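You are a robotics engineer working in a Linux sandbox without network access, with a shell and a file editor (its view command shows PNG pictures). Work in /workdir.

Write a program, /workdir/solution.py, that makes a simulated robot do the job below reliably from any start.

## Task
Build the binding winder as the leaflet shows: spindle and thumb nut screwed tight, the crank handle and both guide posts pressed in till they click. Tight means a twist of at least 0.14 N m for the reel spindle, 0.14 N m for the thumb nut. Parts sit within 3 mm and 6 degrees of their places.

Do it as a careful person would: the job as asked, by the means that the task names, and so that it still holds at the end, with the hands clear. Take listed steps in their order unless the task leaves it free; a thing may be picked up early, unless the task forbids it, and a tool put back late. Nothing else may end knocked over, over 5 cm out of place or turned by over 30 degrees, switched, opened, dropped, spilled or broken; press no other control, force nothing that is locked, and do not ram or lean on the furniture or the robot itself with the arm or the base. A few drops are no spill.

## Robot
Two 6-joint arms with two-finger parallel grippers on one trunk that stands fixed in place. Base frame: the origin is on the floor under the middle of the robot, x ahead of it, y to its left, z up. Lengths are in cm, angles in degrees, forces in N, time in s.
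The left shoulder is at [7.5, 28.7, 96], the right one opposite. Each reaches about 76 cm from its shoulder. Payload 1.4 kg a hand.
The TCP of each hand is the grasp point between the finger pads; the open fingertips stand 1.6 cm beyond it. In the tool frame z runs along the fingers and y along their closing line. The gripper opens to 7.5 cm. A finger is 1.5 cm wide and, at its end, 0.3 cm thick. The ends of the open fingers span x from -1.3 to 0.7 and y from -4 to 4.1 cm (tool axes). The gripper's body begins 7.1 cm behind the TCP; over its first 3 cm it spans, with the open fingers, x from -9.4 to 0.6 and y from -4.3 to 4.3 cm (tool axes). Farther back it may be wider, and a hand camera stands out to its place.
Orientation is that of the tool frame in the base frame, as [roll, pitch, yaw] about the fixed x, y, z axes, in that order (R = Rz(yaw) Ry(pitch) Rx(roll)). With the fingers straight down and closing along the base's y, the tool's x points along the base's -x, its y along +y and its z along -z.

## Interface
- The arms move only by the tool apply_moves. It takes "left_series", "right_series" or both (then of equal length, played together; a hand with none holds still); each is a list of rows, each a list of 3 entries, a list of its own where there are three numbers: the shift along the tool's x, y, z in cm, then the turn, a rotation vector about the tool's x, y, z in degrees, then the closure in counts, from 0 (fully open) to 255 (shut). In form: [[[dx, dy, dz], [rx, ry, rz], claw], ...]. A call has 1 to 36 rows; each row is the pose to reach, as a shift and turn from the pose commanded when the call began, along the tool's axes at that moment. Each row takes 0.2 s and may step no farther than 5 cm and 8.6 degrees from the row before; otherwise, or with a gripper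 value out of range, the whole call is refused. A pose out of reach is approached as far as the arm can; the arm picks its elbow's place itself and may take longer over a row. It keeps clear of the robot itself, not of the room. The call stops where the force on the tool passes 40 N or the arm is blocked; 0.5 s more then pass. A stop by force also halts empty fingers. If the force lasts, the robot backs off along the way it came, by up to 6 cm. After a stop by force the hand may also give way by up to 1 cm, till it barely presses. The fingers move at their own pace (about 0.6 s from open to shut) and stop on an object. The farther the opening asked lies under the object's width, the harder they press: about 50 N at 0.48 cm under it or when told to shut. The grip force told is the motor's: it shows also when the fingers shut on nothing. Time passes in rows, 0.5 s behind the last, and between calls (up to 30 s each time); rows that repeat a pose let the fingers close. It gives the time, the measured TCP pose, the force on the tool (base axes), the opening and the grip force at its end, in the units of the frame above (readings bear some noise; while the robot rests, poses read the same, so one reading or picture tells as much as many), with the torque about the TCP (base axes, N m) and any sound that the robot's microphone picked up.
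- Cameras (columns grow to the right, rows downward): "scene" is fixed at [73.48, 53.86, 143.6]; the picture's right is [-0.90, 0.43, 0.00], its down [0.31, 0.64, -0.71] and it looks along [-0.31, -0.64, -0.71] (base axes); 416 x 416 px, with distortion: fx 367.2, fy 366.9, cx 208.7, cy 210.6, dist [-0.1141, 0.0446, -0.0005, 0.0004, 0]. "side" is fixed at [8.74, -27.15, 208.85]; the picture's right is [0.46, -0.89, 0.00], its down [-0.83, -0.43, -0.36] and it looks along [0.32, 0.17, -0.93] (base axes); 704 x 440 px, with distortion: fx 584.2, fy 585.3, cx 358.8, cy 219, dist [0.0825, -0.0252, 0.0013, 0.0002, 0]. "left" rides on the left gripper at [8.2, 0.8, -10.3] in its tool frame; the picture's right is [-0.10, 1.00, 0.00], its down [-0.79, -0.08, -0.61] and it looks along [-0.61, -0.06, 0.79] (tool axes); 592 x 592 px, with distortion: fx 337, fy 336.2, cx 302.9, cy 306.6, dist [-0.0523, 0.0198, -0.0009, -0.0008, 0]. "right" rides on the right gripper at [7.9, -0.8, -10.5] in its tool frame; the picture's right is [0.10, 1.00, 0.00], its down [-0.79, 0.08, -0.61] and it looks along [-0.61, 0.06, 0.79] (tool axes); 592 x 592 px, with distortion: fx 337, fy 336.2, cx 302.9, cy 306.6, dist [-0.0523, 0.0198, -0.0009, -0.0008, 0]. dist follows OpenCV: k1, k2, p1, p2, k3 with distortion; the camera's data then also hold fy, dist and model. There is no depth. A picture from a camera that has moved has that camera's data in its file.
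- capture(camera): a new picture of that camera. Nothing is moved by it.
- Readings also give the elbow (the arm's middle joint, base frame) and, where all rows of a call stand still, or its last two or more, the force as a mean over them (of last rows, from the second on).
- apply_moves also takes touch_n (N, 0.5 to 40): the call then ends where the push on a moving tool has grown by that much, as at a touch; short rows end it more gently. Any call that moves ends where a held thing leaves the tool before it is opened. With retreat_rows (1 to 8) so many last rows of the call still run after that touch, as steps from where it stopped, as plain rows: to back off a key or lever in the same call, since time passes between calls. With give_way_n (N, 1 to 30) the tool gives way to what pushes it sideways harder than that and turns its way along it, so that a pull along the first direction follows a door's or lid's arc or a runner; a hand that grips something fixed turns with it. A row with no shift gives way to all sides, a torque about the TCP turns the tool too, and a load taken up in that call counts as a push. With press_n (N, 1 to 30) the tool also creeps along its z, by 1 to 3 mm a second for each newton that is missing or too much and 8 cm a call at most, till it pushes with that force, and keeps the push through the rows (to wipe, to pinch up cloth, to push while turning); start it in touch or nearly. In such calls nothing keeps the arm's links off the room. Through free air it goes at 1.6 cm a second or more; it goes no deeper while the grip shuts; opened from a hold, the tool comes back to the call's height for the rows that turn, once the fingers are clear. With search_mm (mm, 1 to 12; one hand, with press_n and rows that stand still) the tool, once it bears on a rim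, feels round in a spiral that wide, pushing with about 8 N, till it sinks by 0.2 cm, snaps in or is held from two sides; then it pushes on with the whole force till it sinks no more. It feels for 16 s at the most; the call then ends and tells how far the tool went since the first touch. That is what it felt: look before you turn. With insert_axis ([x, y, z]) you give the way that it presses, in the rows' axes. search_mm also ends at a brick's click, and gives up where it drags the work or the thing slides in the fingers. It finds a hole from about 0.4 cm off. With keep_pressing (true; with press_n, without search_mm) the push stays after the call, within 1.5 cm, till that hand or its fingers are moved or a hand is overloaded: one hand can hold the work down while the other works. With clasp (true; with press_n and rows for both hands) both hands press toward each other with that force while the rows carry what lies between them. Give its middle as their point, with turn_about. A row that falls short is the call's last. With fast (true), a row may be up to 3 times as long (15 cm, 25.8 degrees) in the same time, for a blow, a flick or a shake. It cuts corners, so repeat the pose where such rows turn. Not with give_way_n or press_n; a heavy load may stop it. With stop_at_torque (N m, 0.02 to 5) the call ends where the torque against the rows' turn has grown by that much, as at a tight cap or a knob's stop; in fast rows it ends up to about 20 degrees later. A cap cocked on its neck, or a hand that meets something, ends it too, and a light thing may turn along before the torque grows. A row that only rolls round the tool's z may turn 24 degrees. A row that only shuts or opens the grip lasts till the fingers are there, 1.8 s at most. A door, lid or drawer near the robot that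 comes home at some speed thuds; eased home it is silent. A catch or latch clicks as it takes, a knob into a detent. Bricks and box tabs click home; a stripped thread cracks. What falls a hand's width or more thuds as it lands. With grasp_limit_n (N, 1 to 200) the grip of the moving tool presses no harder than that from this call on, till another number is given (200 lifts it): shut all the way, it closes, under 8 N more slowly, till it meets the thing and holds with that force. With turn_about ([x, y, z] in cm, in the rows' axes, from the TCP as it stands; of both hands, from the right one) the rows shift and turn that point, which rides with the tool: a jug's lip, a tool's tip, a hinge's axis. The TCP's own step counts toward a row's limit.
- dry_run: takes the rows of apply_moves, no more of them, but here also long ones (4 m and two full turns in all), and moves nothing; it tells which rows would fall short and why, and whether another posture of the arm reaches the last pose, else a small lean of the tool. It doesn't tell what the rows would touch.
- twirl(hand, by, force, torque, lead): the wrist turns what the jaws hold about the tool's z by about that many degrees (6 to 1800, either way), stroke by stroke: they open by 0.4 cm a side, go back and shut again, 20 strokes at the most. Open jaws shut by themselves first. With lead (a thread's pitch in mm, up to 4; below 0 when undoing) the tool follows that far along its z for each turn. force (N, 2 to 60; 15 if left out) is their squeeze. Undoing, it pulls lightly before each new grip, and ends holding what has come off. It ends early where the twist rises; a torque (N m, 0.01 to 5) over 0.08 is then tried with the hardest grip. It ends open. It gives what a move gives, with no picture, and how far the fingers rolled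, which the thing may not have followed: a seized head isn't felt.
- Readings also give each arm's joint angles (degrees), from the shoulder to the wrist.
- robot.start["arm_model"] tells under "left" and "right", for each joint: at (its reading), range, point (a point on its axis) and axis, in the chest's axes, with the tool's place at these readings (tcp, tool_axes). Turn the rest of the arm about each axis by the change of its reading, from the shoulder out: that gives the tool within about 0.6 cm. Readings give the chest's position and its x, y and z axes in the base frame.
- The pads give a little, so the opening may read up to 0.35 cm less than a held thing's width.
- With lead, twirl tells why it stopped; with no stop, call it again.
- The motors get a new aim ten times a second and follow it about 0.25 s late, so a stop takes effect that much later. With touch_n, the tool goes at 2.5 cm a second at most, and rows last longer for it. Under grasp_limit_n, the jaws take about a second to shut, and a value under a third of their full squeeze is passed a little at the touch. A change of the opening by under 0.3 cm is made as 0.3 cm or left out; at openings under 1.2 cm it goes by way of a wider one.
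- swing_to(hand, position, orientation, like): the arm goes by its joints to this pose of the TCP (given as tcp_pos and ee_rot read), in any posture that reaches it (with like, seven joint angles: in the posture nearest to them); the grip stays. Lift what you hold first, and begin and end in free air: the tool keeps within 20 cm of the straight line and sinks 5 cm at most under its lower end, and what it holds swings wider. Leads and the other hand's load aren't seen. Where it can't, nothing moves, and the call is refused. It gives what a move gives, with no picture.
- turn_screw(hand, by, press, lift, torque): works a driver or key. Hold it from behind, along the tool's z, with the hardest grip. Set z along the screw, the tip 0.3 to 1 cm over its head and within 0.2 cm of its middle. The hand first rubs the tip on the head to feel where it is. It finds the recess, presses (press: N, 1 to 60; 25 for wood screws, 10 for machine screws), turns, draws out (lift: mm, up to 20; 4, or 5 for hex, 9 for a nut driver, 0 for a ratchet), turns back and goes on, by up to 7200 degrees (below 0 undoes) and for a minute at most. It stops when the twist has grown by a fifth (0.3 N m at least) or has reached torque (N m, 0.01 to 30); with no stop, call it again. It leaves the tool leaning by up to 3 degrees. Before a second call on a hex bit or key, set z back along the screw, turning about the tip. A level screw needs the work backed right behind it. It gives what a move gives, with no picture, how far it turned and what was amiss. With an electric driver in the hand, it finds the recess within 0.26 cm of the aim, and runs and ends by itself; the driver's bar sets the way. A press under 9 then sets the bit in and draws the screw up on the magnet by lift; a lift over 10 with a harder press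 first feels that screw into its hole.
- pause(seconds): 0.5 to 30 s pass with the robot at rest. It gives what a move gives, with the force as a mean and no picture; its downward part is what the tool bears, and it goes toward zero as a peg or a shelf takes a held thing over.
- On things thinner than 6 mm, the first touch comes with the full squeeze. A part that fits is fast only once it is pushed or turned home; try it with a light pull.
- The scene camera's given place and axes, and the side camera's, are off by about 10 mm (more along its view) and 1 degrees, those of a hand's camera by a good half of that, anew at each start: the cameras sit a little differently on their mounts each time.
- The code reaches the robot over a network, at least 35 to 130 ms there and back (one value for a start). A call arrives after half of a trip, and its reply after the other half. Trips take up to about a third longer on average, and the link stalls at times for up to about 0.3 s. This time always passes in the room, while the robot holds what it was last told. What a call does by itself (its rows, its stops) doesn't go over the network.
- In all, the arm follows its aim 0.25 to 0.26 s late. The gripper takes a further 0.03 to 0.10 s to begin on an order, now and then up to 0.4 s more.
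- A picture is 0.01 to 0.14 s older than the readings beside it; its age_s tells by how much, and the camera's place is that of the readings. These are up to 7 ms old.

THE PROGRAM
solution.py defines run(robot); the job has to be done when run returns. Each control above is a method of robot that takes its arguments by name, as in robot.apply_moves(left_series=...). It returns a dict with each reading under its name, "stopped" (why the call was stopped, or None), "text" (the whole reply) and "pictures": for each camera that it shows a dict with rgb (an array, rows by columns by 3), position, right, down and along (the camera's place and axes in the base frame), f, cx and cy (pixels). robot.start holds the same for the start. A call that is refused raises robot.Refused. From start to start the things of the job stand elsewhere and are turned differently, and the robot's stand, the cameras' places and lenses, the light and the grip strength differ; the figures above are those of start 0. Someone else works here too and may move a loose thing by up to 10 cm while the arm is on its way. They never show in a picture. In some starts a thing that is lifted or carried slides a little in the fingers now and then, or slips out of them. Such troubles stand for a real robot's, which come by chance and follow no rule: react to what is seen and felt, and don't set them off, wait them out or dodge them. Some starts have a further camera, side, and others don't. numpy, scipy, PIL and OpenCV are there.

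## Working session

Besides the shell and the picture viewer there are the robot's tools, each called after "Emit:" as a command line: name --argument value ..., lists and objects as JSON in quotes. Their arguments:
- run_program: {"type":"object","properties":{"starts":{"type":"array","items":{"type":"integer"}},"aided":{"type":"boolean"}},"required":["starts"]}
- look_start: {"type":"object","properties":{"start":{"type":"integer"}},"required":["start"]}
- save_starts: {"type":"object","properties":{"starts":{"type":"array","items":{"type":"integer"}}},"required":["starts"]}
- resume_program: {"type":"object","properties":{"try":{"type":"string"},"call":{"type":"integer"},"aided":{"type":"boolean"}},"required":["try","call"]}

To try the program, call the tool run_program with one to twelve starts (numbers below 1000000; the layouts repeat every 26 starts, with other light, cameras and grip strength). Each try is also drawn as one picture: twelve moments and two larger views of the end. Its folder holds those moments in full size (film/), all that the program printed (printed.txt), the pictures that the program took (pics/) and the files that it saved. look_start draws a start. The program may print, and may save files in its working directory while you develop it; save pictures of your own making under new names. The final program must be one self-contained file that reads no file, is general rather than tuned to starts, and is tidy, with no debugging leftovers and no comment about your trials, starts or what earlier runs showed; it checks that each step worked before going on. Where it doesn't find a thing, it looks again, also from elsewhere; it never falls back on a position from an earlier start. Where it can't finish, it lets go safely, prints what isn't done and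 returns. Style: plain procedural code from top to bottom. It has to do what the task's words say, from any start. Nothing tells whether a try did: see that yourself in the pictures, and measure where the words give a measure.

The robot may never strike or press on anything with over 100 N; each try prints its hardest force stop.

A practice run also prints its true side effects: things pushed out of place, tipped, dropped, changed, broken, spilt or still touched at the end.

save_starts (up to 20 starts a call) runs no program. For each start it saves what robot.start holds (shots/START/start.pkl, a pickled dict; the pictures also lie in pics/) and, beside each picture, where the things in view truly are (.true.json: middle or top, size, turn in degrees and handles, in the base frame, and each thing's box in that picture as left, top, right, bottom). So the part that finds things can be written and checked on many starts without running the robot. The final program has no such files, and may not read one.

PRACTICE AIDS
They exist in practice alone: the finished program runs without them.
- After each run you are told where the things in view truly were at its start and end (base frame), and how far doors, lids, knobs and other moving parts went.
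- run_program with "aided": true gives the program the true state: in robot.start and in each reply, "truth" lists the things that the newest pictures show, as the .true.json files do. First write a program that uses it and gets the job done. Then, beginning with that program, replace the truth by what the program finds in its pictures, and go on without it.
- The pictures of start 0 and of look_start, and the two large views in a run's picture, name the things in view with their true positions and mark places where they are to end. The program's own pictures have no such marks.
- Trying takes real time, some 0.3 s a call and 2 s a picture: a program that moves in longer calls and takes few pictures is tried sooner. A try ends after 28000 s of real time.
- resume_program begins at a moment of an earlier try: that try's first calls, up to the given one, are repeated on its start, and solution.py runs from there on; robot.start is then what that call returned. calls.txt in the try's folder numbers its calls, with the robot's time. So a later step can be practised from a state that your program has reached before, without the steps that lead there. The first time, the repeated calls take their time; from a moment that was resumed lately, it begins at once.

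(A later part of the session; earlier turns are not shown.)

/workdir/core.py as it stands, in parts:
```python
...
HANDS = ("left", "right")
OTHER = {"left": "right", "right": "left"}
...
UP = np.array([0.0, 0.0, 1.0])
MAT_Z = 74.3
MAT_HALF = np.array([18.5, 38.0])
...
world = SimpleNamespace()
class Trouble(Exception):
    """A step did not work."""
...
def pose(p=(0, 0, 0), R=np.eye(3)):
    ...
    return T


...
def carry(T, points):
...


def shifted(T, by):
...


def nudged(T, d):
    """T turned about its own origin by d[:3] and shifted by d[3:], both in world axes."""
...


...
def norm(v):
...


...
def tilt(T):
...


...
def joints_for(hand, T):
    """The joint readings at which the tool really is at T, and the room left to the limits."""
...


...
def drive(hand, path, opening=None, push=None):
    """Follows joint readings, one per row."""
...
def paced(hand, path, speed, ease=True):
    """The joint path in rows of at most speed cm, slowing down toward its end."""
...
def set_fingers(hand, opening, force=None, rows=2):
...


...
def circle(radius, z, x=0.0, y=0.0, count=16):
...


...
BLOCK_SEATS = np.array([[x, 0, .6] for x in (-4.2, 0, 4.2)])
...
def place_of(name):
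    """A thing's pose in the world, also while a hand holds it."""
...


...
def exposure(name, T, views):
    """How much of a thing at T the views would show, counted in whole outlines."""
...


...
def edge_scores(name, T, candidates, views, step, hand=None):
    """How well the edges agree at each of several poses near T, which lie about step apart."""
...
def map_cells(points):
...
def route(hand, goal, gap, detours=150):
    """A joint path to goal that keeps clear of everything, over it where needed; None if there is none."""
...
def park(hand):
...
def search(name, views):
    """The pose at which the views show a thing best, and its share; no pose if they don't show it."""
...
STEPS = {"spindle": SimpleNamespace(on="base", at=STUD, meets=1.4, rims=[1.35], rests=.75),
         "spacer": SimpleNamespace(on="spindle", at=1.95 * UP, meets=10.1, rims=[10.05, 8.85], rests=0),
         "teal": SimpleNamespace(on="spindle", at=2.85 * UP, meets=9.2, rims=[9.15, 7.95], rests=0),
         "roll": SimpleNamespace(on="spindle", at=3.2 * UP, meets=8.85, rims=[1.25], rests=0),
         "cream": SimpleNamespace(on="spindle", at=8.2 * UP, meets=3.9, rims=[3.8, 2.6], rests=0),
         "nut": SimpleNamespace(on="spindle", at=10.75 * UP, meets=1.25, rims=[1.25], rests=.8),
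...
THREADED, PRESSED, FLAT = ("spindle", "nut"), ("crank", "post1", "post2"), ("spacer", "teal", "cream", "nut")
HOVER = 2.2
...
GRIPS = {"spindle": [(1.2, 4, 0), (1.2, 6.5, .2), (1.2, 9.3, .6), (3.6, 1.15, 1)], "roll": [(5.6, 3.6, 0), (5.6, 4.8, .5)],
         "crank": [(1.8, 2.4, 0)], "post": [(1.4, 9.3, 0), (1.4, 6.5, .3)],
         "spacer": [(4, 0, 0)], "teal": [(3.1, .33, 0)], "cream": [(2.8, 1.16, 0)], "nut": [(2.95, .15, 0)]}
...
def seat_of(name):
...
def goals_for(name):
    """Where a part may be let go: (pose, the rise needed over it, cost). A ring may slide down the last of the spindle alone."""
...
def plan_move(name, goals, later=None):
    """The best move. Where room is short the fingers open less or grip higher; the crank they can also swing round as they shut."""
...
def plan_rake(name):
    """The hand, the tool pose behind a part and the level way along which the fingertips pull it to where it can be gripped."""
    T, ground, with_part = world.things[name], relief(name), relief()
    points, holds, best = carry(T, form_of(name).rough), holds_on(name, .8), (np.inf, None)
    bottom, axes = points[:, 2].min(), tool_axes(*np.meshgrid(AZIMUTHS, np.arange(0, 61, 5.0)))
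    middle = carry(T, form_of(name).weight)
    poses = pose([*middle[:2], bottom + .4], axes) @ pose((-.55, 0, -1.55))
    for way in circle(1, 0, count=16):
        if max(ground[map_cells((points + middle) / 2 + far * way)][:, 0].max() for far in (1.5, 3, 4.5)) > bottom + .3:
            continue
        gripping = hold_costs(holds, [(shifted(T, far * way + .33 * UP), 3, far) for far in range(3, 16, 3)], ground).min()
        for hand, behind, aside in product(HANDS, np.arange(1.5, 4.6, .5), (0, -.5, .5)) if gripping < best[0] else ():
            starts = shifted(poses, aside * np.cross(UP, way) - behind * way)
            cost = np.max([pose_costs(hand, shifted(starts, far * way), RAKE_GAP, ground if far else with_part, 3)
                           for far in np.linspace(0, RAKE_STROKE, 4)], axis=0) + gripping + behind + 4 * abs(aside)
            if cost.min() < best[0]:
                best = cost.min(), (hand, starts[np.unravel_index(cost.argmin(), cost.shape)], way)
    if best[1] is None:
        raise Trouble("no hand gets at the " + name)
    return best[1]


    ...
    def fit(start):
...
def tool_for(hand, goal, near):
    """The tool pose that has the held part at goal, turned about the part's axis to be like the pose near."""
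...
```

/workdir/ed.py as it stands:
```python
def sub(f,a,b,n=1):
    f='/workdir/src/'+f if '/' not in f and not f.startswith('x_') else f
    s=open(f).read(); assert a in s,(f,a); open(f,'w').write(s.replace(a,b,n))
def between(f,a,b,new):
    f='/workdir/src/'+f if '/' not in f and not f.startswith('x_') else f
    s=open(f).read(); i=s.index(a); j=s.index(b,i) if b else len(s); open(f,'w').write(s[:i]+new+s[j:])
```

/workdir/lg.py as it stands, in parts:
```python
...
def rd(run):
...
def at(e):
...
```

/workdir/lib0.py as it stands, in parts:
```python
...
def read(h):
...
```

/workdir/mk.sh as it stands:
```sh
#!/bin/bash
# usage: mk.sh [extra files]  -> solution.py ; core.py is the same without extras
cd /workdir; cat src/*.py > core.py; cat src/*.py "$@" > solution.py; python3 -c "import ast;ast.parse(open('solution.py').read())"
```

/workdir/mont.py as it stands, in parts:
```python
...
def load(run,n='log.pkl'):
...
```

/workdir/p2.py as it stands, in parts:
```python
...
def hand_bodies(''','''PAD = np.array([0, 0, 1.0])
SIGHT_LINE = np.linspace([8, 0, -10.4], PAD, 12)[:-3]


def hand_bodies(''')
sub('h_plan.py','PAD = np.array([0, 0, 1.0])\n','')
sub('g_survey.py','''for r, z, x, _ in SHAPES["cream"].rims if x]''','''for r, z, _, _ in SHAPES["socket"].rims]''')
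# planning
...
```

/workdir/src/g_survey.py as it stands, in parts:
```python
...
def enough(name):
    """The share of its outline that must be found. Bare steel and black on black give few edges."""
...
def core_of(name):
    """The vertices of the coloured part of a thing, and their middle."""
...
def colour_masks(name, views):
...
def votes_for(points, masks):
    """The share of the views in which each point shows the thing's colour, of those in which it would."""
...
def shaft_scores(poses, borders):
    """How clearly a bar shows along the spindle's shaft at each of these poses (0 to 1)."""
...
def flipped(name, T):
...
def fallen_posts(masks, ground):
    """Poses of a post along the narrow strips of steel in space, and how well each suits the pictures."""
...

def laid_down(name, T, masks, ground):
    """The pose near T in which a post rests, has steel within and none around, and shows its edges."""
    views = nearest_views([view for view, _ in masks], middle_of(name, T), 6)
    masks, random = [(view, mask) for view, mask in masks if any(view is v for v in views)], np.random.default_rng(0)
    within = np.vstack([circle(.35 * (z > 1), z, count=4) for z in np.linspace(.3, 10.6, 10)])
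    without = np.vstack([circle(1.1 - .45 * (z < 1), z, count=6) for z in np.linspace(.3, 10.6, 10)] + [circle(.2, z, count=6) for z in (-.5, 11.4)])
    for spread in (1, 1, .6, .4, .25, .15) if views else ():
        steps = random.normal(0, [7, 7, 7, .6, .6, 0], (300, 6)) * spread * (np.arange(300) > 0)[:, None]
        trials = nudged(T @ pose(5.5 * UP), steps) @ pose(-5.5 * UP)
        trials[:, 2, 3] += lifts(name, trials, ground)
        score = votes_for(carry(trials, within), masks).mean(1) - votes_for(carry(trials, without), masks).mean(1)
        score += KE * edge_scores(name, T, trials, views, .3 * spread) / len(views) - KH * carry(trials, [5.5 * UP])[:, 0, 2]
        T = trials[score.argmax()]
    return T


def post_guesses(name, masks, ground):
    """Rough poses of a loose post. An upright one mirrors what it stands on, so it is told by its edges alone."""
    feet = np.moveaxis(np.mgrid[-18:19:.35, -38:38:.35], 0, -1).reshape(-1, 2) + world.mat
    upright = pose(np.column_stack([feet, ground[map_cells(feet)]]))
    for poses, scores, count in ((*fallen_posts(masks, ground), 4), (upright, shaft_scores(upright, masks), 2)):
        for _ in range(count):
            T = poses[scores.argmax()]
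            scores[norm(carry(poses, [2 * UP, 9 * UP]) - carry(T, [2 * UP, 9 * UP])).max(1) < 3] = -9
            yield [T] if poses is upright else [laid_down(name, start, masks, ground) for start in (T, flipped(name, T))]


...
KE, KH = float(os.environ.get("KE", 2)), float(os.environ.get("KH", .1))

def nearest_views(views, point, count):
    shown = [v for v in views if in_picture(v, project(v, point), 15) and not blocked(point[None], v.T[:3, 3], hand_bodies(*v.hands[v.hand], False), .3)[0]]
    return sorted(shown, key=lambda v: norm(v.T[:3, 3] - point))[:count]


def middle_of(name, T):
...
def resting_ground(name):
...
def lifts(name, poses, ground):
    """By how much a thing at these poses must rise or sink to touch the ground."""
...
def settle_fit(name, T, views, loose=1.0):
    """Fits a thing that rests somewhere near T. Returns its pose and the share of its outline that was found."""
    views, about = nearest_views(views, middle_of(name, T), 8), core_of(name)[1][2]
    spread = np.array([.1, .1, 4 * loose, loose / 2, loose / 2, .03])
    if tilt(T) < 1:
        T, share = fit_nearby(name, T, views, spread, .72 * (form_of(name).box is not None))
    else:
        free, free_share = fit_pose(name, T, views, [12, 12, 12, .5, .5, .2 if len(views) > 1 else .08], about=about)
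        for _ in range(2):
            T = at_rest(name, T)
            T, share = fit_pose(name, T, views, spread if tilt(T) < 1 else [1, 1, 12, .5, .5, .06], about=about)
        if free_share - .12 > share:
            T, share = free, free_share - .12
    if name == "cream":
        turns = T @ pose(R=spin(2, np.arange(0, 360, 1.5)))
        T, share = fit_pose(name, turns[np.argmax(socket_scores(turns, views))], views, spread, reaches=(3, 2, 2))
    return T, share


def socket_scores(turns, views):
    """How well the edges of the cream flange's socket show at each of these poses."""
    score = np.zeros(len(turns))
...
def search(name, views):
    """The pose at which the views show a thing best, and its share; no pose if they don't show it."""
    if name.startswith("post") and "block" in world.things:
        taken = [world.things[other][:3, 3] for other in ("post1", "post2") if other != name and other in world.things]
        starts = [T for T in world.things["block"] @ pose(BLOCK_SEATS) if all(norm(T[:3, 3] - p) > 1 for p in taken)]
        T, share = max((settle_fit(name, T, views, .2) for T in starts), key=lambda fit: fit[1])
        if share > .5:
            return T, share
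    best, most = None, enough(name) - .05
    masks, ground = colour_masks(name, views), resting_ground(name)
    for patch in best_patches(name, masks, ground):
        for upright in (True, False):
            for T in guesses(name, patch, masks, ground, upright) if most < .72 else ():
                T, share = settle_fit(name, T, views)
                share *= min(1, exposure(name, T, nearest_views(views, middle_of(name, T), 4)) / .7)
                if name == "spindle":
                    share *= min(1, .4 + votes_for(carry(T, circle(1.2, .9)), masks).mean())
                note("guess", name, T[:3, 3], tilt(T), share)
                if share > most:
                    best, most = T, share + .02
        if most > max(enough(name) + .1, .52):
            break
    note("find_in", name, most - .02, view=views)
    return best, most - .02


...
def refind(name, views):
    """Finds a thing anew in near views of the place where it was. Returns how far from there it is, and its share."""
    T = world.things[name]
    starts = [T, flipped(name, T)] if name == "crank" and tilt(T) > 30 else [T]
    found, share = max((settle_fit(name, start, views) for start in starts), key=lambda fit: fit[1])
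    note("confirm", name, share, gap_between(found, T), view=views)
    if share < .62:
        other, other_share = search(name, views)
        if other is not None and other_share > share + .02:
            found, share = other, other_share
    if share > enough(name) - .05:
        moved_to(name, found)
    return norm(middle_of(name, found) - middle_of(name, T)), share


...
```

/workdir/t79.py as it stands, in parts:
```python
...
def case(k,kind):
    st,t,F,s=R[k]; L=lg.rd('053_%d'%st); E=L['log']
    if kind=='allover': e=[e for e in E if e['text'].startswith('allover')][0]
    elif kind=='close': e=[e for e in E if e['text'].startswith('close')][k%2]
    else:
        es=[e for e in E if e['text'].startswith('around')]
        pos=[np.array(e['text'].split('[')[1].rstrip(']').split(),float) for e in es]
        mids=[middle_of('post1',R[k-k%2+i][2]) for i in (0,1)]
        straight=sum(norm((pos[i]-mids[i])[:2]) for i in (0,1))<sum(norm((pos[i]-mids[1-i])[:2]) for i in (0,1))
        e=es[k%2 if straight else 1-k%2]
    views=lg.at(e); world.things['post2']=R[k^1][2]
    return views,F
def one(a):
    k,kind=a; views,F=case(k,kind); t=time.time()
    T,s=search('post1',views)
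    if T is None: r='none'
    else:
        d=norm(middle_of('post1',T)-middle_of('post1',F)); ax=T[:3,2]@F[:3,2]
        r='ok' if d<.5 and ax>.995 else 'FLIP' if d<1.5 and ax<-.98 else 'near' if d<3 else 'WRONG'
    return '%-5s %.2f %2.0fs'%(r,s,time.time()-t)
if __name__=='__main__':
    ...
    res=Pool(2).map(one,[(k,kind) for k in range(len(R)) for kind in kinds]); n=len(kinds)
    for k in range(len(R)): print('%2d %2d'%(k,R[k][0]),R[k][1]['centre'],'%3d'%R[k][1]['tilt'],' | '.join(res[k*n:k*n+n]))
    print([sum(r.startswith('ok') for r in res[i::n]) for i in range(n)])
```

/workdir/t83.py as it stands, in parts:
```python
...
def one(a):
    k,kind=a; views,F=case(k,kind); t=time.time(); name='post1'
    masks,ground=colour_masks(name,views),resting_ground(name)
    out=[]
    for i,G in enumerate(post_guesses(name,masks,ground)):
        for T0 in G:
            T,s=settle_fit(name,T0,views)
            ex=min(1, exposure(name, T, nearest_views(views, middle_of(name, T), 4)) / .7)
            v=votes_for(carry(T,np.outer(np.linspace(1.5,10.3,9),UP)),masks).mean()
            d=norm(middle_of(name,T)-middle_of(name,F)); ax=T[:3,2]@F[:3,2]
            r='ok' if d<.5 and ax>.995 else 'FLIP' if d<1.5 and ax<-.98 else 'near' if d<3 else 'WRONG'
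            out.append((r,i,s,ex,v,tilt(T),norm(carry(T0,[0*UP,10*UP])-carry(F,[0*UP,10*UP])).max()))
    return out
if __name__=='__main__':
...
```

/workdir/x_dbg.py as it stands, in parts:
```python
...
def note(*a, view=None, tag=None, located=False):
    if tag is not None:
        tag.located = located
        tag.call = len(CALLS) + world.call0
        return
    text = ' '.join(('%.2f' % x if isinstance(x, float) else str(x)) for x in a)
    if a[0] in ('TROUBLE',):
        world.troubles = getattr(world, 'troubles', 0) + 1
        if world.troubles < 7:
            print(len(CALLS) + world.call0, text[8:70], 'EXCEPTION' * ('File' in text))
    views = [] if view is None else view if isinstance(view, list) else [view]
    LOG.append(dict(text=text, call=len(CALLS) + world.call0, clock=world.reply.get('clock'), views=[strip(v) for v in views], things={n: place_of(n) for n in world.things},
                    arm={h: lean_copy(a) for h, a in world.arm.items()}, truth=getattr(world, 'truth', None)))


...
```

```bash
cd /workdir; python3 - <<'E'
from ed import *
between('g_survey.py','def laid_down','def post_guesses(','''def steel_scores(poses, masks):
    """How much more steel shows within a post at these poses than just around it."""
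    heights = np.linspace(.3, 10.6, 10)
    within = np.vstack([circle(.35 * (z > 1), z, count=4) for z in heights])
    without = np.vstack([circle(1.1 - .45 * (z < 1), z, count=6) for z in heights] + [circle(.2, z, count=6) for z in (-.5, 11.4)])
    return votes_for(carry(poses, within), masks).mean(-1) - votes_for(carry(poses, without), masks).mean(-1)


def laid_down(name, T, masks, ground):
    """The pose near T in which a post rests and best suits the colours and the edges."""
    views = nearest_views([view for view, _ in masks], middle_of(name, T), 6)
    masks, random = [(view, mask) for view, mask in masks if any(view is v for v in views)], np.random.default_rng(0)
    for spread in (1, 1, .6, .4, .25, .15) if views else ():
        steps = random.normal(0, [7, 7, 7, .6, .6, 0], (300, 6)) * spread * (np.arange(300) > 0)[:, None]
        trials = nudged(T @ pose(5.5 * UP), steps) @ pose(-5.5 * UP)
        trials[:, 2, 3] += lifts(name, trials, ground)
        score = steel_scores(trials, masks) + KE * edge_scores(name, T, trials, views, .3 * spread) / len(views)
        T = trials[np.argmax(score - KH * carry(trials, [5.5 * UP])[:, 0, 2])]
    return T


''')
s=open('t83.py').read()
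s=s.replace("v=votes_for(carry(T,np.outer(np.linspace(1.5,10.3,9),UP)),masks).mean()","v=steel_scores(T,masks)")
s=s.replace(".max()))\n    return out",".max(),middle_of(name,T)-world.things['base'][:3,3]))\n    return out")
open('t83.py','w').write(s)
E
./mk.sh x_dbg.py; time OMP_NUM_THREADS=1 python3 t83.py > /dev/null; python3 - <<'E'
import pickle,numpy as np
np.set_printoptions(precision=1,suppress=True)
res=pickle.load(open('/workdir/o83.pkl','rb'))
for i,o in enumerate(res):
    ok=max((x for x in o if x[0]=='ok'),key=lambda x:x[2]*x[3],default=None)
    fl=max((x for x in o if x[0]=='FLIP'),key=lambda x:x[2]*x[3],default=None)
    w=max((x for x in o if x[0] in('WRONG','near')),key=lambda x:x[2]*x[3],default=None)
    f=lambda x:'%.2f %5.2f'%(x[2]*x[3],x[4]) if x else '-'*10
    print(i//3,i%3,f(ok),'|',f(fl),'|',f(w),*((w[0],'%.0f'%w[5],w[7]) if w and w[2]*w[3]>.45 else ()))
E
```

```text
0 0 0.81  0.45 | 0.70  0.45 | 0.30  0.32
0 1 0.80  0.46 | 0.71  0.35 | 0.44  0.35
0 2 0.77  0.49 | 0.67  0.44 | 0.59  0.37 near 90 [-15.3  -5.8   0.6]
1 0 0.68  0.55 | 0.55  0.56 | 0.29 -0.01
1 1 0.66  0.57 | 0.60  0.54 | 0.16 -0.01
1 2 0.71  0.56 | 0.67  0.53 | 0.09  0.00
2 0 0.79  0.46 | 0.67  0.36 | 0.53 -0.10 near 90 [-10.5 -22.7   0.6]
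2 1 0.82  0.55 | 0.73  0.34 | 0.24  0.06
2 2 0.84  0.50 | 0.71  0.40 | 0.47  0.25 near 90 [-10.4 -18.1   0.6]
3 0 0.86  0.22 | ---------- | 0.52  0.21 WRONG 104 [14.1 -1.9  1.6]
3 1 0.90  0.24 | ---------- | 0.56  0.08 WRONG 90 [16.1 -1.8  0.3]
3 2 0.92  0.13 | ---------- | 0.65  0.22 WRONG 89 [15.4 -9.5  0.5]
4 0 0.65  0.48 | 0.47  0.48 | 0.41  0.37
4 1 ---------- | 0.43  0.48 | 0.53  0.31 near 95 [ 1.5 -0.6  3. ]
4 2 0.58  0.42 | 0.51  0.33 | 0.16  0.06
5 0 0.67  0.33 | 0.64  0.30 | 0.49  0.28 near 110 [9.2 8.  2.8]
5 1 0.61  0.26 | 0.61  0.26 | 0.55  0.16 WRONG 90 [15.5 14.3  0.3]
5 2 0.69  0.27 | 0.69  0.25 | 0.38  0.27
6 0 0.66  0.49 | 0.43  0.46 | 0.26  0.31
6 1 0.49  0.38 | 0.45  0.31 | 0.32 -0.03
6 2 0.61  0.32 | 0.43  0.28 | 0.41 -0.16
7 0 0.85  0.47 | 0.71  0.43 | 0.48  0.34 near 90 [-11.2  -6.2   0.6]
7 1 0.73  0.49 | 0.65  0.47 | 0.43  0.37
7 2 0.80  0.53 | 0.70  0.48 | 0.52  0.35 near 90 [-11.2  -6.2   0.6]
8 0 0.62  0.49 | 0.44  0.40 | 0.34  0.42
8 1 0.62  0.40 | 0.50  0.30 | 0.22  0.00
8 2 0.57  0.49 | 0.46  0.45 | 0.43  0.40
9 0 0.78  0.56 | 0.70  0.58 | 0.56  0.56 near 99 [-12.4  -4.    1.1]
9 1 0.68  0.64 | 0.55  0.58 | 0.15  0.03
9 2 0.64  0.65 | 0.53  0.61 | 0.42  0.44
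10 0 0.74  0.59 | 0.62  0.45 | 0.56  0.23 WRONG 84 [ 14.3 -12.2   1.2]
10 1 0.75  0.62 | 0.66  0.53 | 0.51  0.37 near 90 [0.1 4.  3.4]
10 2 0.75  0.58 | 0.66  0.50 | 0.47  0.31 near 90 [-2.6  0.1  3.4]
11 0 0.78  0.56 | 0.73  0.53 | 0.76  0.20 WRONG 89 [15.5 -0.9  0.4]
11 1 0.62  0.63 | 0.51  0.58 | 0.44  0.45
11 2 0.75  0.64 | 0.67  0.61 | 0.17  0.08
12 0 0.80  0.34 | 0.61  0.34 | 0.47  0.09 near 89 [12.8  8.3  0.5]
12 1 0.80  0.31 | 0.69  0.31 | 0.20  0.07
12 2 0.84  0.29 | 0.67  0.22 | 0.41  0.28
13 0 0.79  0.43 | 0.69  0.35 | 0.23  0.08
13 1 0.74  0.51 | 0.65  0.39 | 0.57  0.38 near 91 [-18.3 -14.7   0.5]
13 2 0.77  0.50 | 0.63  0.42 | 0.63  0.36 near 91 [-18.1 -14.7   0.6]
14 0 0.45  0.15 | ---------- | 0.67  0.16 WRONG 90 [18.3 -9.6  0.3]
14 1 0.83  0.12 | ---------- | 0.38  0.19
14 2 0.87  0.12 | ---------- | 0.51 -0.21 WRONG 91 [-7.7 -0.6  0.6]
15 0 0.81  0.58 | 0.69  0.41 | 0.41  0.49
15 1 0.72  0.58 | 0.59  0.52 | 0.52  0.45 near 90 [-9.  -5.2  0.6]
15 2 0.76  0.66 | 0.63  0.59 | 0.14  0.02
16 0 0.46  0.14 | ---------- | 0.49  0.17 WRONG 118 [14.7  1.9  2.7]
16 1 0.77  0.09 | ---------- | 0.49  0.21 WRONG 91 [15.3 -9.9  0.5]
16 2 0.85  0.06 | ---------- | 0.54  0.20 WRONG 89 [-22.8  -2.8   0.3]
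17 0 0.81  0.53 | 0.68  0.57 | 0.18  0.03
17 1 0.80  0.57 | 0.62  0.54 | 0.34  0.22
17 2 0.74  0.63 | 0.63  0.56 | 0.52  0.26 WRONG 90 [-22.9   6.4   0.3]
18 0 0.79  0.56 | 0.69  0.51 | 0.50  0.36 near 90 [-11.3   4.8   0.6]
18 1 0.72  0.58 | 0.64  0.56 | 0.44  0.32
18 2 0.74  0.62 | 0.66  0.60 | 0.55  0.30 WRONG 90 [15.4  9.2  0.4]
19 0 0.73  0.25 | 0.59  0.23 | 0.54  0.22 near 91 [14.  -0.8  0.6]
19 1 0.72  0.28 | 0.51  0.26 | 0.28  0.23
19 2 0.57  0.29 | 0.49  0.22 | 0.41  0.21
20 0 0.81  0.40 | 0.55  0.47 | 0.40  0.35
20 1 0.73  0.49 | 0.67  0.42 | 0.53  0.31 near 84 [-5.8  4.6  3. ]
20 2 0.84  0.54 | 0.71  0.45 | 0.34  0.35
21 0 0.77  0.60 | 0.69  0.48 | 0.17  0.06
21 1 0.63  0.55 | 0.55  0.54 | 0.18  0.06
21 2 0.70  0.56 | 0.60  0.51 | 0.10  0.00
22 0 0.61  0.52 | 0.49  0.52 | 0.42  0.43
22 1 0.61  0.51 | 0.53  0.53 | 0.35  0.34
22 2 0.66  0.55 | 0.66  0.52 | 0.36  0.46
23 0 0.81  0.54 | 0.65  0.51 | 0.64  0.47 near 90 [ 3.7 -5.1  3.4]
23 1 0.77  0.60 | 0.65  0.56 | 0.12 -0.01
23 2 0.74  0.59 | 0.68  0.44 | 0.59  0.43 near 91 [ 3.9 -5.8  3.5]
real	3m1.530s
user	5m42.088s
sys	0m14.191s
```

```bash
cd /workdir; python3 - <<'E'
from ed import *
between('g_survey.py','def laid_down','def nearest_views(','''def improved(name, T, masks, ground):
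    """The pose near T in which a post rests and best suits the colours and the edges."""
    views = nearest_views([view for view, _ in masks], middle_of(name, T), 6)
    masks, random = [(view, mask) for view, mask in masks if any(view is v for v in views)], np.random.default_rng(0)
    fallen, middle = tilt(T) > 1, core_of(name)[1]
    for spread in (1, 1, .6, .4, .25, .15) if views else ():
        steps = random.normal(0, [7 * fallen] * 3 + [.6, .6, 0], (300, 6)) * spread
        steps[0] = 0
        trials = nudged(T @ pose(middle), steps) @ pose(-middle)
        trials[:, 2, 3] += lifts(name, trials, ground)
        score = 2 * edge_scores(name, T, trials, views, .3 * spread) / len(views)
        T = trials[np.argmax(score + fallen * (steel_scores(trials, masks) - .1 * carry(trials, [middle])[:, 0, 2]))]
    return T


def search_post(name, views):
    """Like search, for a post: in the block, fallen, or standing free. Standing, it mirrors the ground, so only its edges tell."""
    if "block" in world.things:
        taken = [world.things[other][:3, 3] for other in ("post1", "post2") if other != name and other in world.things]
        starts = [T for T in world.things["block"] @ pose(BLOCK_SEATS) if all(norm(T[:3, 3] - p) > 1 for p in taken)]
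        T, share = max((settle_fit(name, T, views, .2) for T in starts), key=lambda fit: fit[1])
        if share > .5:
            return T, share
    masks, ground, starts = colour_masks(name, views), resting_ground(name), []
    feet = np.moveaxis(np.mgrid[-18:19:.35, -38:38:.35], 0, -1).reshape(-1, 2) + world.mat
    upright = pose(np.column_stack([feet, ground[map_cells(feet)]]))
    for poses, scores, count in ((*fallen_posts(masks, ground), 4), (upright, shaft_scores(upright, masks), 2)):
        for _ in range(count):
            T = poses[scores.argmax()]
            scores[norm(carry(poses, [2 * UP, 9 * UP]) - carry(T, [2 * UP, 9 * UP])).max(1) < 3] = -9
            starts += [T] if poses is upright else [T, flipped(name, T)]
    fits = [settle_fit(name, improved(name, T, masks, ground), views) for T in starts]
    T, share = max(((T, share * in_view(name, T, views)) for T, share in fits), key=lambda fit: fit[1])
    note("find_in", name, share, T[:3, 3], tilt(T), view=views)
    return T if share > enough(name) - .05 else None, share


def in_view(name, T, views):
    """Whether the views would show enough of a thing at T to tell that it is there (0 to 1)."""
    return min(1, exposure(name, T, nearest_views(views, middle_of(name, T), 4)) / .7)


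''')
between('g_survey.py','    if name.startswith("post") and "block" in world.things:\n        taken','    best, most = None, enough','''    if name.startswith("post"):
        return search_post(name, views)
''')
sub('g_survey.py','share *= min(1, exposure(name, T, nearest_views(views, middle_of(name, T), 4)) / .7)','share *= in_view(name, T, views)')
sub('g_survey.py','''reaches=(3, 2, 2))
    return T, share
''','''reaches=(3, 2, 2))
    if name.startswith("post") and tilt(T) > 30 and views:
        on_mat = (np.abs(middle_of(name, T)[:2] - world.mat) < MAT_HALF + .2).all()
        share *= np.interp(steel_scores(T, colour_masks(name, views)), [0, .25, .6], [.3, .88, 1]) * (1 if on_mat else .7)
    return T, share
''')
sub('g_survey.py','if name == "crank" and tilt(T) > 30 else [T]','if name in PRESSED and tilt(T) > 30 else [T]')
s=open('t79.py').read()
s=s.replace("    elif kind=='close':","    elif kind=='empty': e=[e for e in E if e['text'].startswith('close')][1-k%2]\n    elif kind in('close','single'):")
s=s.replace("    return views,F","    if kind=='single': views=views[:1]\n    return views,F")
s=s.replace("return '%-5s %.2f %2.0fs'%(r,s,time.time()-t)","return '%-5s %.2f %2.0fs'%(r,s,time.time()-t)+(' %s %.0f'%((middle_of('post1',T)-world.things['base'][:3,3]).round(),tilt(T)) if r=='WRONG' else '')")
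s=s.replace("R[k][1]['centre'],'%3d'","'%3d'")
open('t79.py','w').write(s)
E
./mk.sh x_dbg.py; time OMP_NUM_THREADS=1 python3 t79.py close around allover single empty
```

```text
 0  0  90 ok    0.76  3s | ok    0.76  5s | ok    0.76 11s | none  0.45  2s | WRONG 0.46  2s [16. 10.  0.] 90
 1  0  90 ok    0.67  3s | ok    0.65  5s | ok    0.69 11s | none  0.37  2s | none  0.44  3s
 2  1  90 ok    0.80  3s | ok    0.81  5s | ok    0.82 12s | none  0.34  2s | none  0.39  3s
 3  1   0 ok    0.86  3s | ok    0.90  4s | ok    0.91 11s | ok    0.84  2s | none  0.24  3s
 4  2  90 ok    0.63  3s | near  0.47  5s | ok    0.55 12s | none  0.19  2s | ok    0.61  3s
 5  2 107 ok    0.64  3s | ok    0.55  5s | ok    0.62 11s | none  0.30  2s | ok    0.51  3s
 6  3 118 ok    0.63  3s | ok    0.57  5s | ok    0.56 11s | WRONG 0.64  2s [5. 9. 3.] 58 | none  0.36  2s
 7  3  90 ok    0.82  3s | ok    0.70  5s | ok    0.78 10s | ok    0.79  2s | none  0.38  3s
 8  5 112 ok    0.60  3s | ok    0.58  5s | ok    0.55 11s | none  0.28  1s | WRONG 0.47  2s [-23.  -9.   5.] 0
 9  5  90 ok    0.77  3s | ok    0.68  5s | ok    0.64 11s | none  0.30  2s | none  0.20  3s
10  6  90 ok    0.73  3s | ok    0.76  5s | ok    0.76 11s | none  0.35  1s | ok    0.53  3s
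11  6  90 ok    0.77  3s | ok    0.61  6s | ok    0.74 11s | WRONG 0.51  2s [14. -7.  1.] 82 | WRONG 0.46  3s [ 14. -12.   1.] 84
12  7 106 ok    0.74  3s | ok    0.72  5s | ok    0.75 11s | WRONG 0.49  1s [7. 8. 4.] 47 | none  0.38  3s
13  7  90 ok    0.73  3s | ok    0.72  5s | ok    0.72  9s | none  0.36  2s | none  0.25  3s
14  8   0 ok    0.77  3s | ok    0.83  5s | ok    0.87 12s | none  0.43  2s | none  0.40  3s
15  8  90 ok    0.82  3s | ok    0.72  5s | ok    0.76 11s | WRONG 0.50  2s [12. -9.  2.] 112 | none  0.34  3s
16 10   0 ok    0.78  3s | ok    0.78  5s | ok    0.84  8s | ok    0.73  2s | none  0.35  3s
17 10  90 ok    0.79  3s | ok    0.79  5s | ok    0.74 11s | none  0.41  2s | none  0.38  3s
18 11  90 ok    0.77  3s | ok    0.71  5s | ok    0.74 12s | none  0.41  2s | none  0.33  3s
19 11  90 ok    0.64  3s | ok    0.63  5s | ok    0.51 11s | ok    0.52  2s | none  0.33  3s
20 12  90 ok    0.79  3s | ok    0.70  5s | ok    0.82 11s | near  0.64  2s | none  0.31  3s
21 12  90 ok    0.76  3s | ok    0.62  4s | ok    0.68 12s | ok    0.75  2s | WRONG 0.48  2s [14.  8.  1.] 75
22 13  90 ok    0.58  3s | ok    0.59  5s | ok    0.66 12s | near  0.61  2s | WRONG 0.49  3s [-6. -6.  4.] 138
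23 13  90 ok    0.80  3s | ok    0.77  5s | ok    0.73 11s | near  0.50  1s | ok    0.81  2s
[24, 23, 24, 5, 4]
real	4m50.060s
user	9m6.615s
sys	0m20.329s
```

```bash
cd /workdir; grep -n "def check_grips" -A22 src/*.py; python3 - <<'E'
from ed import *
sub('g_survey.py','''            return T, share
    masks, ground, starts =''','''            return T, share
    if len(views) < 2:
        return None, 0
    masks, ground, starts =''')
sub('g_survey.py','return T if share > enough(name) - .05 else None, share','return T if share > enough(name) else None, share')
E
cat > t84.py <<'E'
import lg,numpy as np,core as c,sys,time
from core import *
L=lg.rd('052_148')
for e in L['log']:
    if e['text'].startswith(('find_in post1','confirm post1')) and 570<e['call']<640:
        views=lg.at(e); t=time.time()
        if e['text'].startswith('confirm'): print(e['call'],'settle',settle_fit('post1',world.things['post1'],views)[1]); continue
        T,s=search('post1',views)
        print(e['call'],len(views),s,None if T is None else (middle_of('post1',T),tilt(T)))
        if T is not None:
            world.things['post1']=T; world.arms_apart=5.8; p=plan_move('post1',goals_for('post1')); print('   plan',p.cost,p.final,p.hand,p.hold.height)
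E
./mk.sh x_dbg.py; python3 t84.py
```

```text
src/b_arm.py:171:def check_grips():
src/b_arm.py-172-    """Notices when a part has slid to its thin end, or out of the fingers. If it has fallen, it is expected on the mat below."""
src/b_arm.py-173-    for arm in world.arm.values():
src/b_arm.py-174-        if arm.held and arm.gap < min(.85, arm.hold.width - .3):
src/b_arm.py-175-            name, T = arm.held, place_of(arm.held)
src/b_arm.py-176-            thin_end = next((cone for cone in form_of(name).cones if abs(2 * cone[0] - arm.gap) < .17), None)
src/b_arm.py-177-            if thin_end is None:
src/b_arm.py-178-                world.things[name], arm.held = shifted(T, (MAT_Z - T[2, 3]) * UP), None
src/b_arm.py-179-                raise Trouble("the " + name + " slipped out of the fingers")
src/b_arm.py-180-            arm.hold = SimpleNamespace(**{**vars(arm.hold), "width": 2 * thin_end[0], "height": np.mean(thin_end[2:4])})
src/b_arm.py-181-            arm.grip = arm.grip @ pose((carry(inv(arm.grip), PAD)[2] - arm.hold.height) * UP)
src/b_arm.py-182-            raise Trouble("the " + name + " slid to its thin end")
src/b_arm.py-183-
src/b_arm.py-184-
src/b_arm.py-185-def send(hand, aims, openings, **options):
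src/b_arm.py-186-    """Plays joint aims, one per row."""
src/b_arm.py-187-    arm = world.arm[hand]
src/b_arm.py-188-    path, gaps = [arm.aim], [arm.opening]
src/b_arm.py-189-    for aim, opening in zip(aims, np.broadcast_to(openings, len(aims))):
src/b_arm.py-190-        step = gap_between(chain(hand, aim)[0], chain(hand, path[-1])[0])
src/b_arm.py-191-        count = int(max(norm(step[:3]) / 7.5, norm(step[3:]) / 4.3)) + 1
src/b_arm.py-192-        path += list(np.linspace(path[-1], aim, count + 1)[1:])
src/b_arm.py-193-        gaps += [opening] * count
587 settle 0.06493506493506494
587 1 0 None
591 settle 0.04153846153846154
591 2 0.5179654522212189 (array([68.72, 13.68, 75.93]), np.float64(79.02395286306735))
   plan inf True left 9.3
595 settle 0.04741625089094797
595 2 0.5992751535500828 (array([69.43, 11.96, 77.11]), np.float64(115.06506689181069))
   plan inf True left 9.3
599 settle 0.10540540540540541
599 2 0.5022109151658551 (array([75.83, 19.2 , 75.12]), np.float64(97.57315973021903))
   plan inf True left 9.3
613 settle 0.045236961292160004
613 2 0.664428025087451 (array([69.5 , 11.97, 77.08]), np.float64(114.47221720885324))
   plan inf True left 9.3
617 settle 0.3
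631 settle 0.3
```

```bash
cd /workdir; python3 - <<'E'
from ed import *
sub('g_survey.py','''        on_mat = (np.abs(middle_of(name, T)[:2] - world.mat) < MAT_HALF + .2).all()
        share *= np.interp(steel_scores(T, colour_masks(name, views)), [0, .25, .6], [.3, .88, 1]) * (1 if on_mat else .7)''','''        at_border = (np.abs(middle_of(name, T)[:2] - world.mat) > MAT_HALF - 1.2).any()
        share *= np.interp(steel_scores(T, colour_masks(name, views)), [0, .25, .6], [.3, .88, 1]) * (.75 if at_border else 1)''')
E
./mk.sh x_dbg.py
cat > t85.py <<'E'
from t79 import *
def one(k):
    if k<24:
        views,F=case(k,'close'); 
        for n in list(STEPS)[:7]: world.things[n]=seat_of(n)
        world.things['post2']=world.things['block']@pose(BLOCK_SEATS[1])
    else:
        L=lg.rd('052_148'); e=[e for e in L['log'] if e['text'].startswith('find_in post1') and e['call']==613][0]
        F=search('post1',lg.at(e))[0]
    world.things['post1']=F; world.arms_apart=5.8; out='%2d %s %3.0f '%(k,(middle_of('post1',F)).round(),tilt(F))
    for g in ([(1.4, 9.3, 0), (1.4, 6.5, .3)],[(1.4, 9.3, 0), (1.4, 6.5, .3),(1.4,4,2),(1.4,2,3)]):
        GRIPS['post']=g; t=time.time()
        p=plan_move('post1',goals_for('post1')); out+='| %.1f %s %s %.1f %.0f %.0fs'%(p.cost,p.final,p.hand,p.hold.height,180-tilt(F@p.pick),time.time()-t)
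    if not np.isfinite(p.cost):
        try: out+=' rake %s'%plan_rake('post1')[2]
        except Trouble as x: out+=' no rake'
    return out
if __name__=='__main__': print('\n'.join(Pool(2).map(one,range(25))))
E
time OMP_NUM_THREADS=1 python3 t85.py
```

```text
 0 [41. -7. 75.]  90 | 3.2 True right 9.3 0 0s| 3.2 True right 9.3 0 0s
 1 [55. 12. 75.]  90 | inf True left 9.3 45 0s| inf True left 9.3 45 1s rake [1. 0. 0.]
 2 [ 41. -20.  75.]  90 | inf True left 9.3 45 0s| inf True left 9.3 45 1s no rake
 3 [52.  7. 83.]   0 | 0.1 True left 9.3 30 0s| 0.1 True left 9.3 30 0s
 4 [63.  7. 78.]  90 | inf True left 9.3 45 0s| inf True left 9.3 45 0s no rake
 5 [73. 15. 76.] 107 | inf True left 9.3 28 0s| 20.2 False left 2.0 43 8s
 6 [59. 21. 77.] 118 | 3.4 True left 9.3 34 0s| 3.4 True left 9.3 34 0s
 7 [46.  2. 75.]  89 | 14.7 False left 6.5 10 5s| 14.7 False left 6.5 10 19s
 8 [50. 14. 77.] 112 | 1.7 True left 9.3 32 0s| 1.7 True left 9.3 32 0s
 9 [35. -6. 75.]  91 | 6.0 True right 9.3 21 6s| 6.0 True right 9.3 21 10s
10 [50. 10. 78.]  90 | inf True left 9.3 45 0s| 16.9 False left 2.0 10 19s
11 [40.  0. 75.]  91 | 7.1 True right 9.3 1 0s| 7.1 True right 9.3 1 0s
12 [70. 15. 76.] 106 | 15.0 False left 6.5 39 10s| 15.0 False left 6.5 39 19s
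13 [41. -9. 75.]  90 | 6.8 True right 9.3 5 0s| 6.8 True right 9.3 5 0s
14 [60.  5. 83.]   0 | 0.3 True left 9.3 40 0s| 0.3 True left 9.3 40 0s
15 [46. -6. 75.]  90 | 12.0 True right 9.3 20 5s| 12.0 True right 9.3 20 11s
16 [67.  4. 83.]   1 | 0.4 True left 9.3 56 0s| 0.4 True left 9.3 56 0s
17 [ 53. -19.  75.]  90 | 18.6 False right 9.3 23 5s| 14.4 False right 4.0 0 19s
18 [41. -2. 75.]  90 | 13.5 False left 6.5 0 5s| 13.5 False left 6.5 0 10s
19 [66. -8. 75.]  90 | inf True left 9.3 45 0s| 19.7 False right 4.0 45 10s
20 [41.  4. 78.]  90 | 6.1 True left 9.3 0 0s| 5.6 True left 2.0 32 0s
21 [52. 23. 75.]  90 | 13.1 False left 9.3 0 5s| 13.1 False left 9.3 0 10s
22 [41.  2. 78.]  90 | 2.4 True right 9.3 40 0s| 2.4 True right 9.3 40 0s
23 [50.  7. 78.]  90 | inf True left 9.3 45 0s| inf True left 9.3 45 1s no rake
24 [69. 12. 77.] 114 | inf True left 9.3 21 0s| 25.1 False left 2.0 44 8s
real	2m4.997s
user	4m0.627s
sys	0m3.890s
```

```bash
cd /workdir; python3 - <<'E'
from ed import *
sub('h_plan.py','"post": [(1.4, 9.3, 0), (1.4, 6.5, .3)],','"post": [(1.4, 9.3, 0), (1.4, 6.5, .3), (1.4, 4, 3), (1.4, 2, 4)],')
sub('h_plan.py','''        for hand, behind, aside in product(HANDS, np.arange(1.5, 4.6, .5), (0, -.5, .5)) if gripping < best[0] else ():
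            starts = shifted(poses, aside * np.cross(UP, way) - behind * way)''','''        overhang = max(0, ((middle - points) @ way).max() - 2.5)
        for hand, behind, aside in product(HANDS, np.arange(1.5, 4.6, .5), (0, -.5, .5)) if gripping < best[0] else ():
            starts = shifted(poses, aside * np.cross(UP, way) - (overhang + behind) * way)''')
E
./mk.sh x_dbg.py
cat > t86.py <<'E'
import lg,numpy as np,core as c,sys,time,glob,os
from core import *
from multiprocessing import Pool
def one(d):
    L=lg.rd(d[5:]+'/'); out=[]
    for e in L['log']:
        if e['text'].startswith('plan post'):
            lg.at(e); world.arms_apart=5.8; n=e['text'].split()[1]; p=plan_move(n,goals_for(n))
            out.append('%s->%.1f %.1f'%(' '.join(e['text'].split()[4:8:3]),p.hold.height,p.cost))
    return d[5:]+' '+' | '.join(out)
if __name__=='__main__': print('\n'.join(Pool(2).map(one,[d for d in sorted(glob.glob('runs/05[12]*')+glob.glob('runs/04[78]*'))])))
E
time OMP_NUM_THREADS=1 python3 t86.py; cat > t87.py <<'E'
from t79 import *
for k in (1,2,4,23):
    views,F=case(k,'close')
    for n in list(STEPS)[:7]: world.things[n]=seat_of(n)
    world.things['post2']=world.things['block']@pose(BLOCK_SEATS[1]); world.things['post1']=F; world.arms_apart=5.8; t=time.time()
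    try: h,s,w=plan_rake('post1'); print(k,F[:3,2],h,s[:3,3]-middle_of('post1',F),180-tilt(s),w,time.time()-t)
    except Trouble as x: print(k,x,time.time()-t)
E
python3 t87.py
```

```text
047_start113 
047_start116 9.30 0.21->9.3 0.2 | 9.30 0.19->9.3 0.2
047_start117 9.30 0.09->9.3 0.1 | 9.30 0.04->9.3 0.0
047_start118 9.30 0.21->9.3 0.2 | 9.30 0.14->9.3 0.1
047_start119 9.30 0.13->9.3 0.1 | 9.30 0.18->9.3 0.2
047_start120 9.30 0.23->9.3 0.2 | 9.30 0.33->9.3 0.3
047_start121 9.30 0.13->9.3 0.1 | 9.30 0.07->9.3 0.1
047_start122 9.30 0.33->9.3 0.3 | 9.30 0.36->9.3 0.4
047_start123 9.30 0.21->9.3 0.2 | 9.30 0.17->9.3 0.2
047_start124 
047_start125 9.30 0.27->9.3 0.3 | 9.30 0.25->9.3 0.2
047_start126 9.30 0.34->9.3 0.3 | 9.30 0.33->9.3 0.3
048_start113 9.30 1.25->9.3 1.3 | 9.30 0.40->9.3 0.4
048_start124 9.30 0.29->9.3 0.3 | 9.30 0.22->9.3 0.2
048_start127 9.30 0.13->9.3 0.1 | 9.30 0.17->9.3 0.2
048_start128 9.30 0.26->9.3 0.3 | 9.30 0.32->9.3 0.3
048_start129 
048_start130 9.30 0.35->9.3 0.3 | 9.30 0.29->9.3 0.3
048_start131 9.30 0.41->9.3 0.4 | 9.30 0.18->9.3 0.2
048_start132 9.30 0.60->9.3 0.6 | 9.30 0.26->9.3 0.3
048_start133 9.30 0.19->9.3 0.2 | 9.30 0.24->9.3 0.2
048_start134 
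048_start135 
048_start139 9.30 0.50->9.3 0.5 | 9.30 0.50->9.3 0.5
051_start129 9.30 0.41->9.3 0.4 | 9.30 0.17->9.3 0.2
051_start136 9.30 0.12->9.3 0.1 | 9.30 0.17->9.3 0.2
051_start137 9.30 0.36->9.3 0.4 | 9.30 0.16->9.3 0.2
051_start138 9.30 0.24->9.3 0.2 | 9.30 0.33->9.3 0.3
051_start140 9.30 0.67->9.3 0.7 | 9.30 0.38->9.3 0.4
051_start141 9.30 0.20->9.3 0.2 | 9.30 0.14->9.3 0.1
051_start142 9.30 0.21->9.3 0.2 | 9.30 0.18->9.3 0.2
051_start143 9.30 0.09->9.3 0.1 | 9.30 0.05->9.3 0.0
051_start144 9.30 0.21->9.3 0.2 | 9.30 0.14->9.3 0.1
051_start145 9.30 0.13->9.3 0.1 | 9.30 0.17->9.3 0.2
051_start146 9.30 0.23->9.3 0.2 | 9.30 0.32->9.3 0.3
051_start147 9.30 0.13->9.3 0.1 | 9.30 0.07->9.3 0.1
052_start148 9.30 0.33->9.3 0.6
052_start149 9.30 0.21->9.3 0.2 | 9.30 0.17->9.3 0.2
052_start150 9.30 0.29->9.3 0.3 | 9.30 0.22->9.3 0.2
052_start151 9.30 0.30->9.3 0.3 | 9.30 0.24->9.3 0.2
052_start152 9.30 0.34->9.3 0.3 | 9.30 0.34->9.3 0.3
052_start153 9.30 0.21->9.3 0.2 | 9.30 0.12->9.3 0.1
052_start154 9.30 0.26->9.3 0.3 | 9.30 0.32->9.3 0.3
052_start155 9.30 0.40->9.3 0.4 | 9.30 0.17->9.3 0.2
052_start156 9.30 0.35->9.3 0.4 | 9.30 0.29->9.3 0.3
052_start157 9.30 0.39->9.3 0.4 | 9.30 0.18->9.3 0.2
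052_start158 9.30 0.60->9.3 0.6 | 9.30 0.26->9.3 0.3
052_start159 9.30 0.19->9.3 0.2 | 9.30 0.23->9.3 0.2
1 [-0.98 -0.2   0.  ] left [5.48 0.14 1.28] 35.0 [-1.  0.  0.] 16.983953714370728
2 [ 0.09 -1.   -0.01] right [ 0.51 -7.39  1.22] 0.0 [0. 1. 0.] 27.336480617523193
4 no hand gets at the post1 0.06604385375976562
23 no hand gets at the post1 0.06740236282348633
real	0m20.946s
user	0m37.215s
sys	0m1.679s
```

```bash
cd /workdir; cp -r src old/src_v10; cat > x_stress.py <<'E'

true_slide_on = slide_on


def slide_on(name, hand, goal, near):
    if not hasattr(world, 'drops'):
        world.rnd = np.random.default_rng(int(world.things['base'][0, 3] * 100000))
        world.drops = {str(world.rnd.choice(g)) for g in (('spacer', 'teal', 'roll'), ('nut', 'crank'), ('post1', 'post2'))}
        print('drops', sorted(world.drops))
    if name in world.drops:
        world.drops.discard(name)
        park(OTHER[hand])
        arm = world.arm[hand]
        path = route(hand, joints_for(hand, tool_for(hand, shifted(seat_of(name), (STEPS[name].meets + HOVER) * UP), near))[0], arm.gap)
        if path is not None:
            share = world.rnd.uniform(0, 1.15)
            drive(hand, paced(hand, path[:max(2, int(share * len(path)))], 2.6))
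            T = place_of(name)
            world.things[name], arm.held = shifted(T, (MAT_Z - T[2, 3]) * UP), None
            set_fingers(hand, arm.hold.opening, 200)
            raise Trouble('test drop %.2f from %.0f' % (share, T[2, 3] - MAT_Z))
    return true_slide_on(name, hand, goal, near)
E
sed -i 's/world.troubles < 7/world.troubles < 10/' x_dbg.py
./mk.sh x_dbg.py x_stress.py
```

```text
(no output)
```

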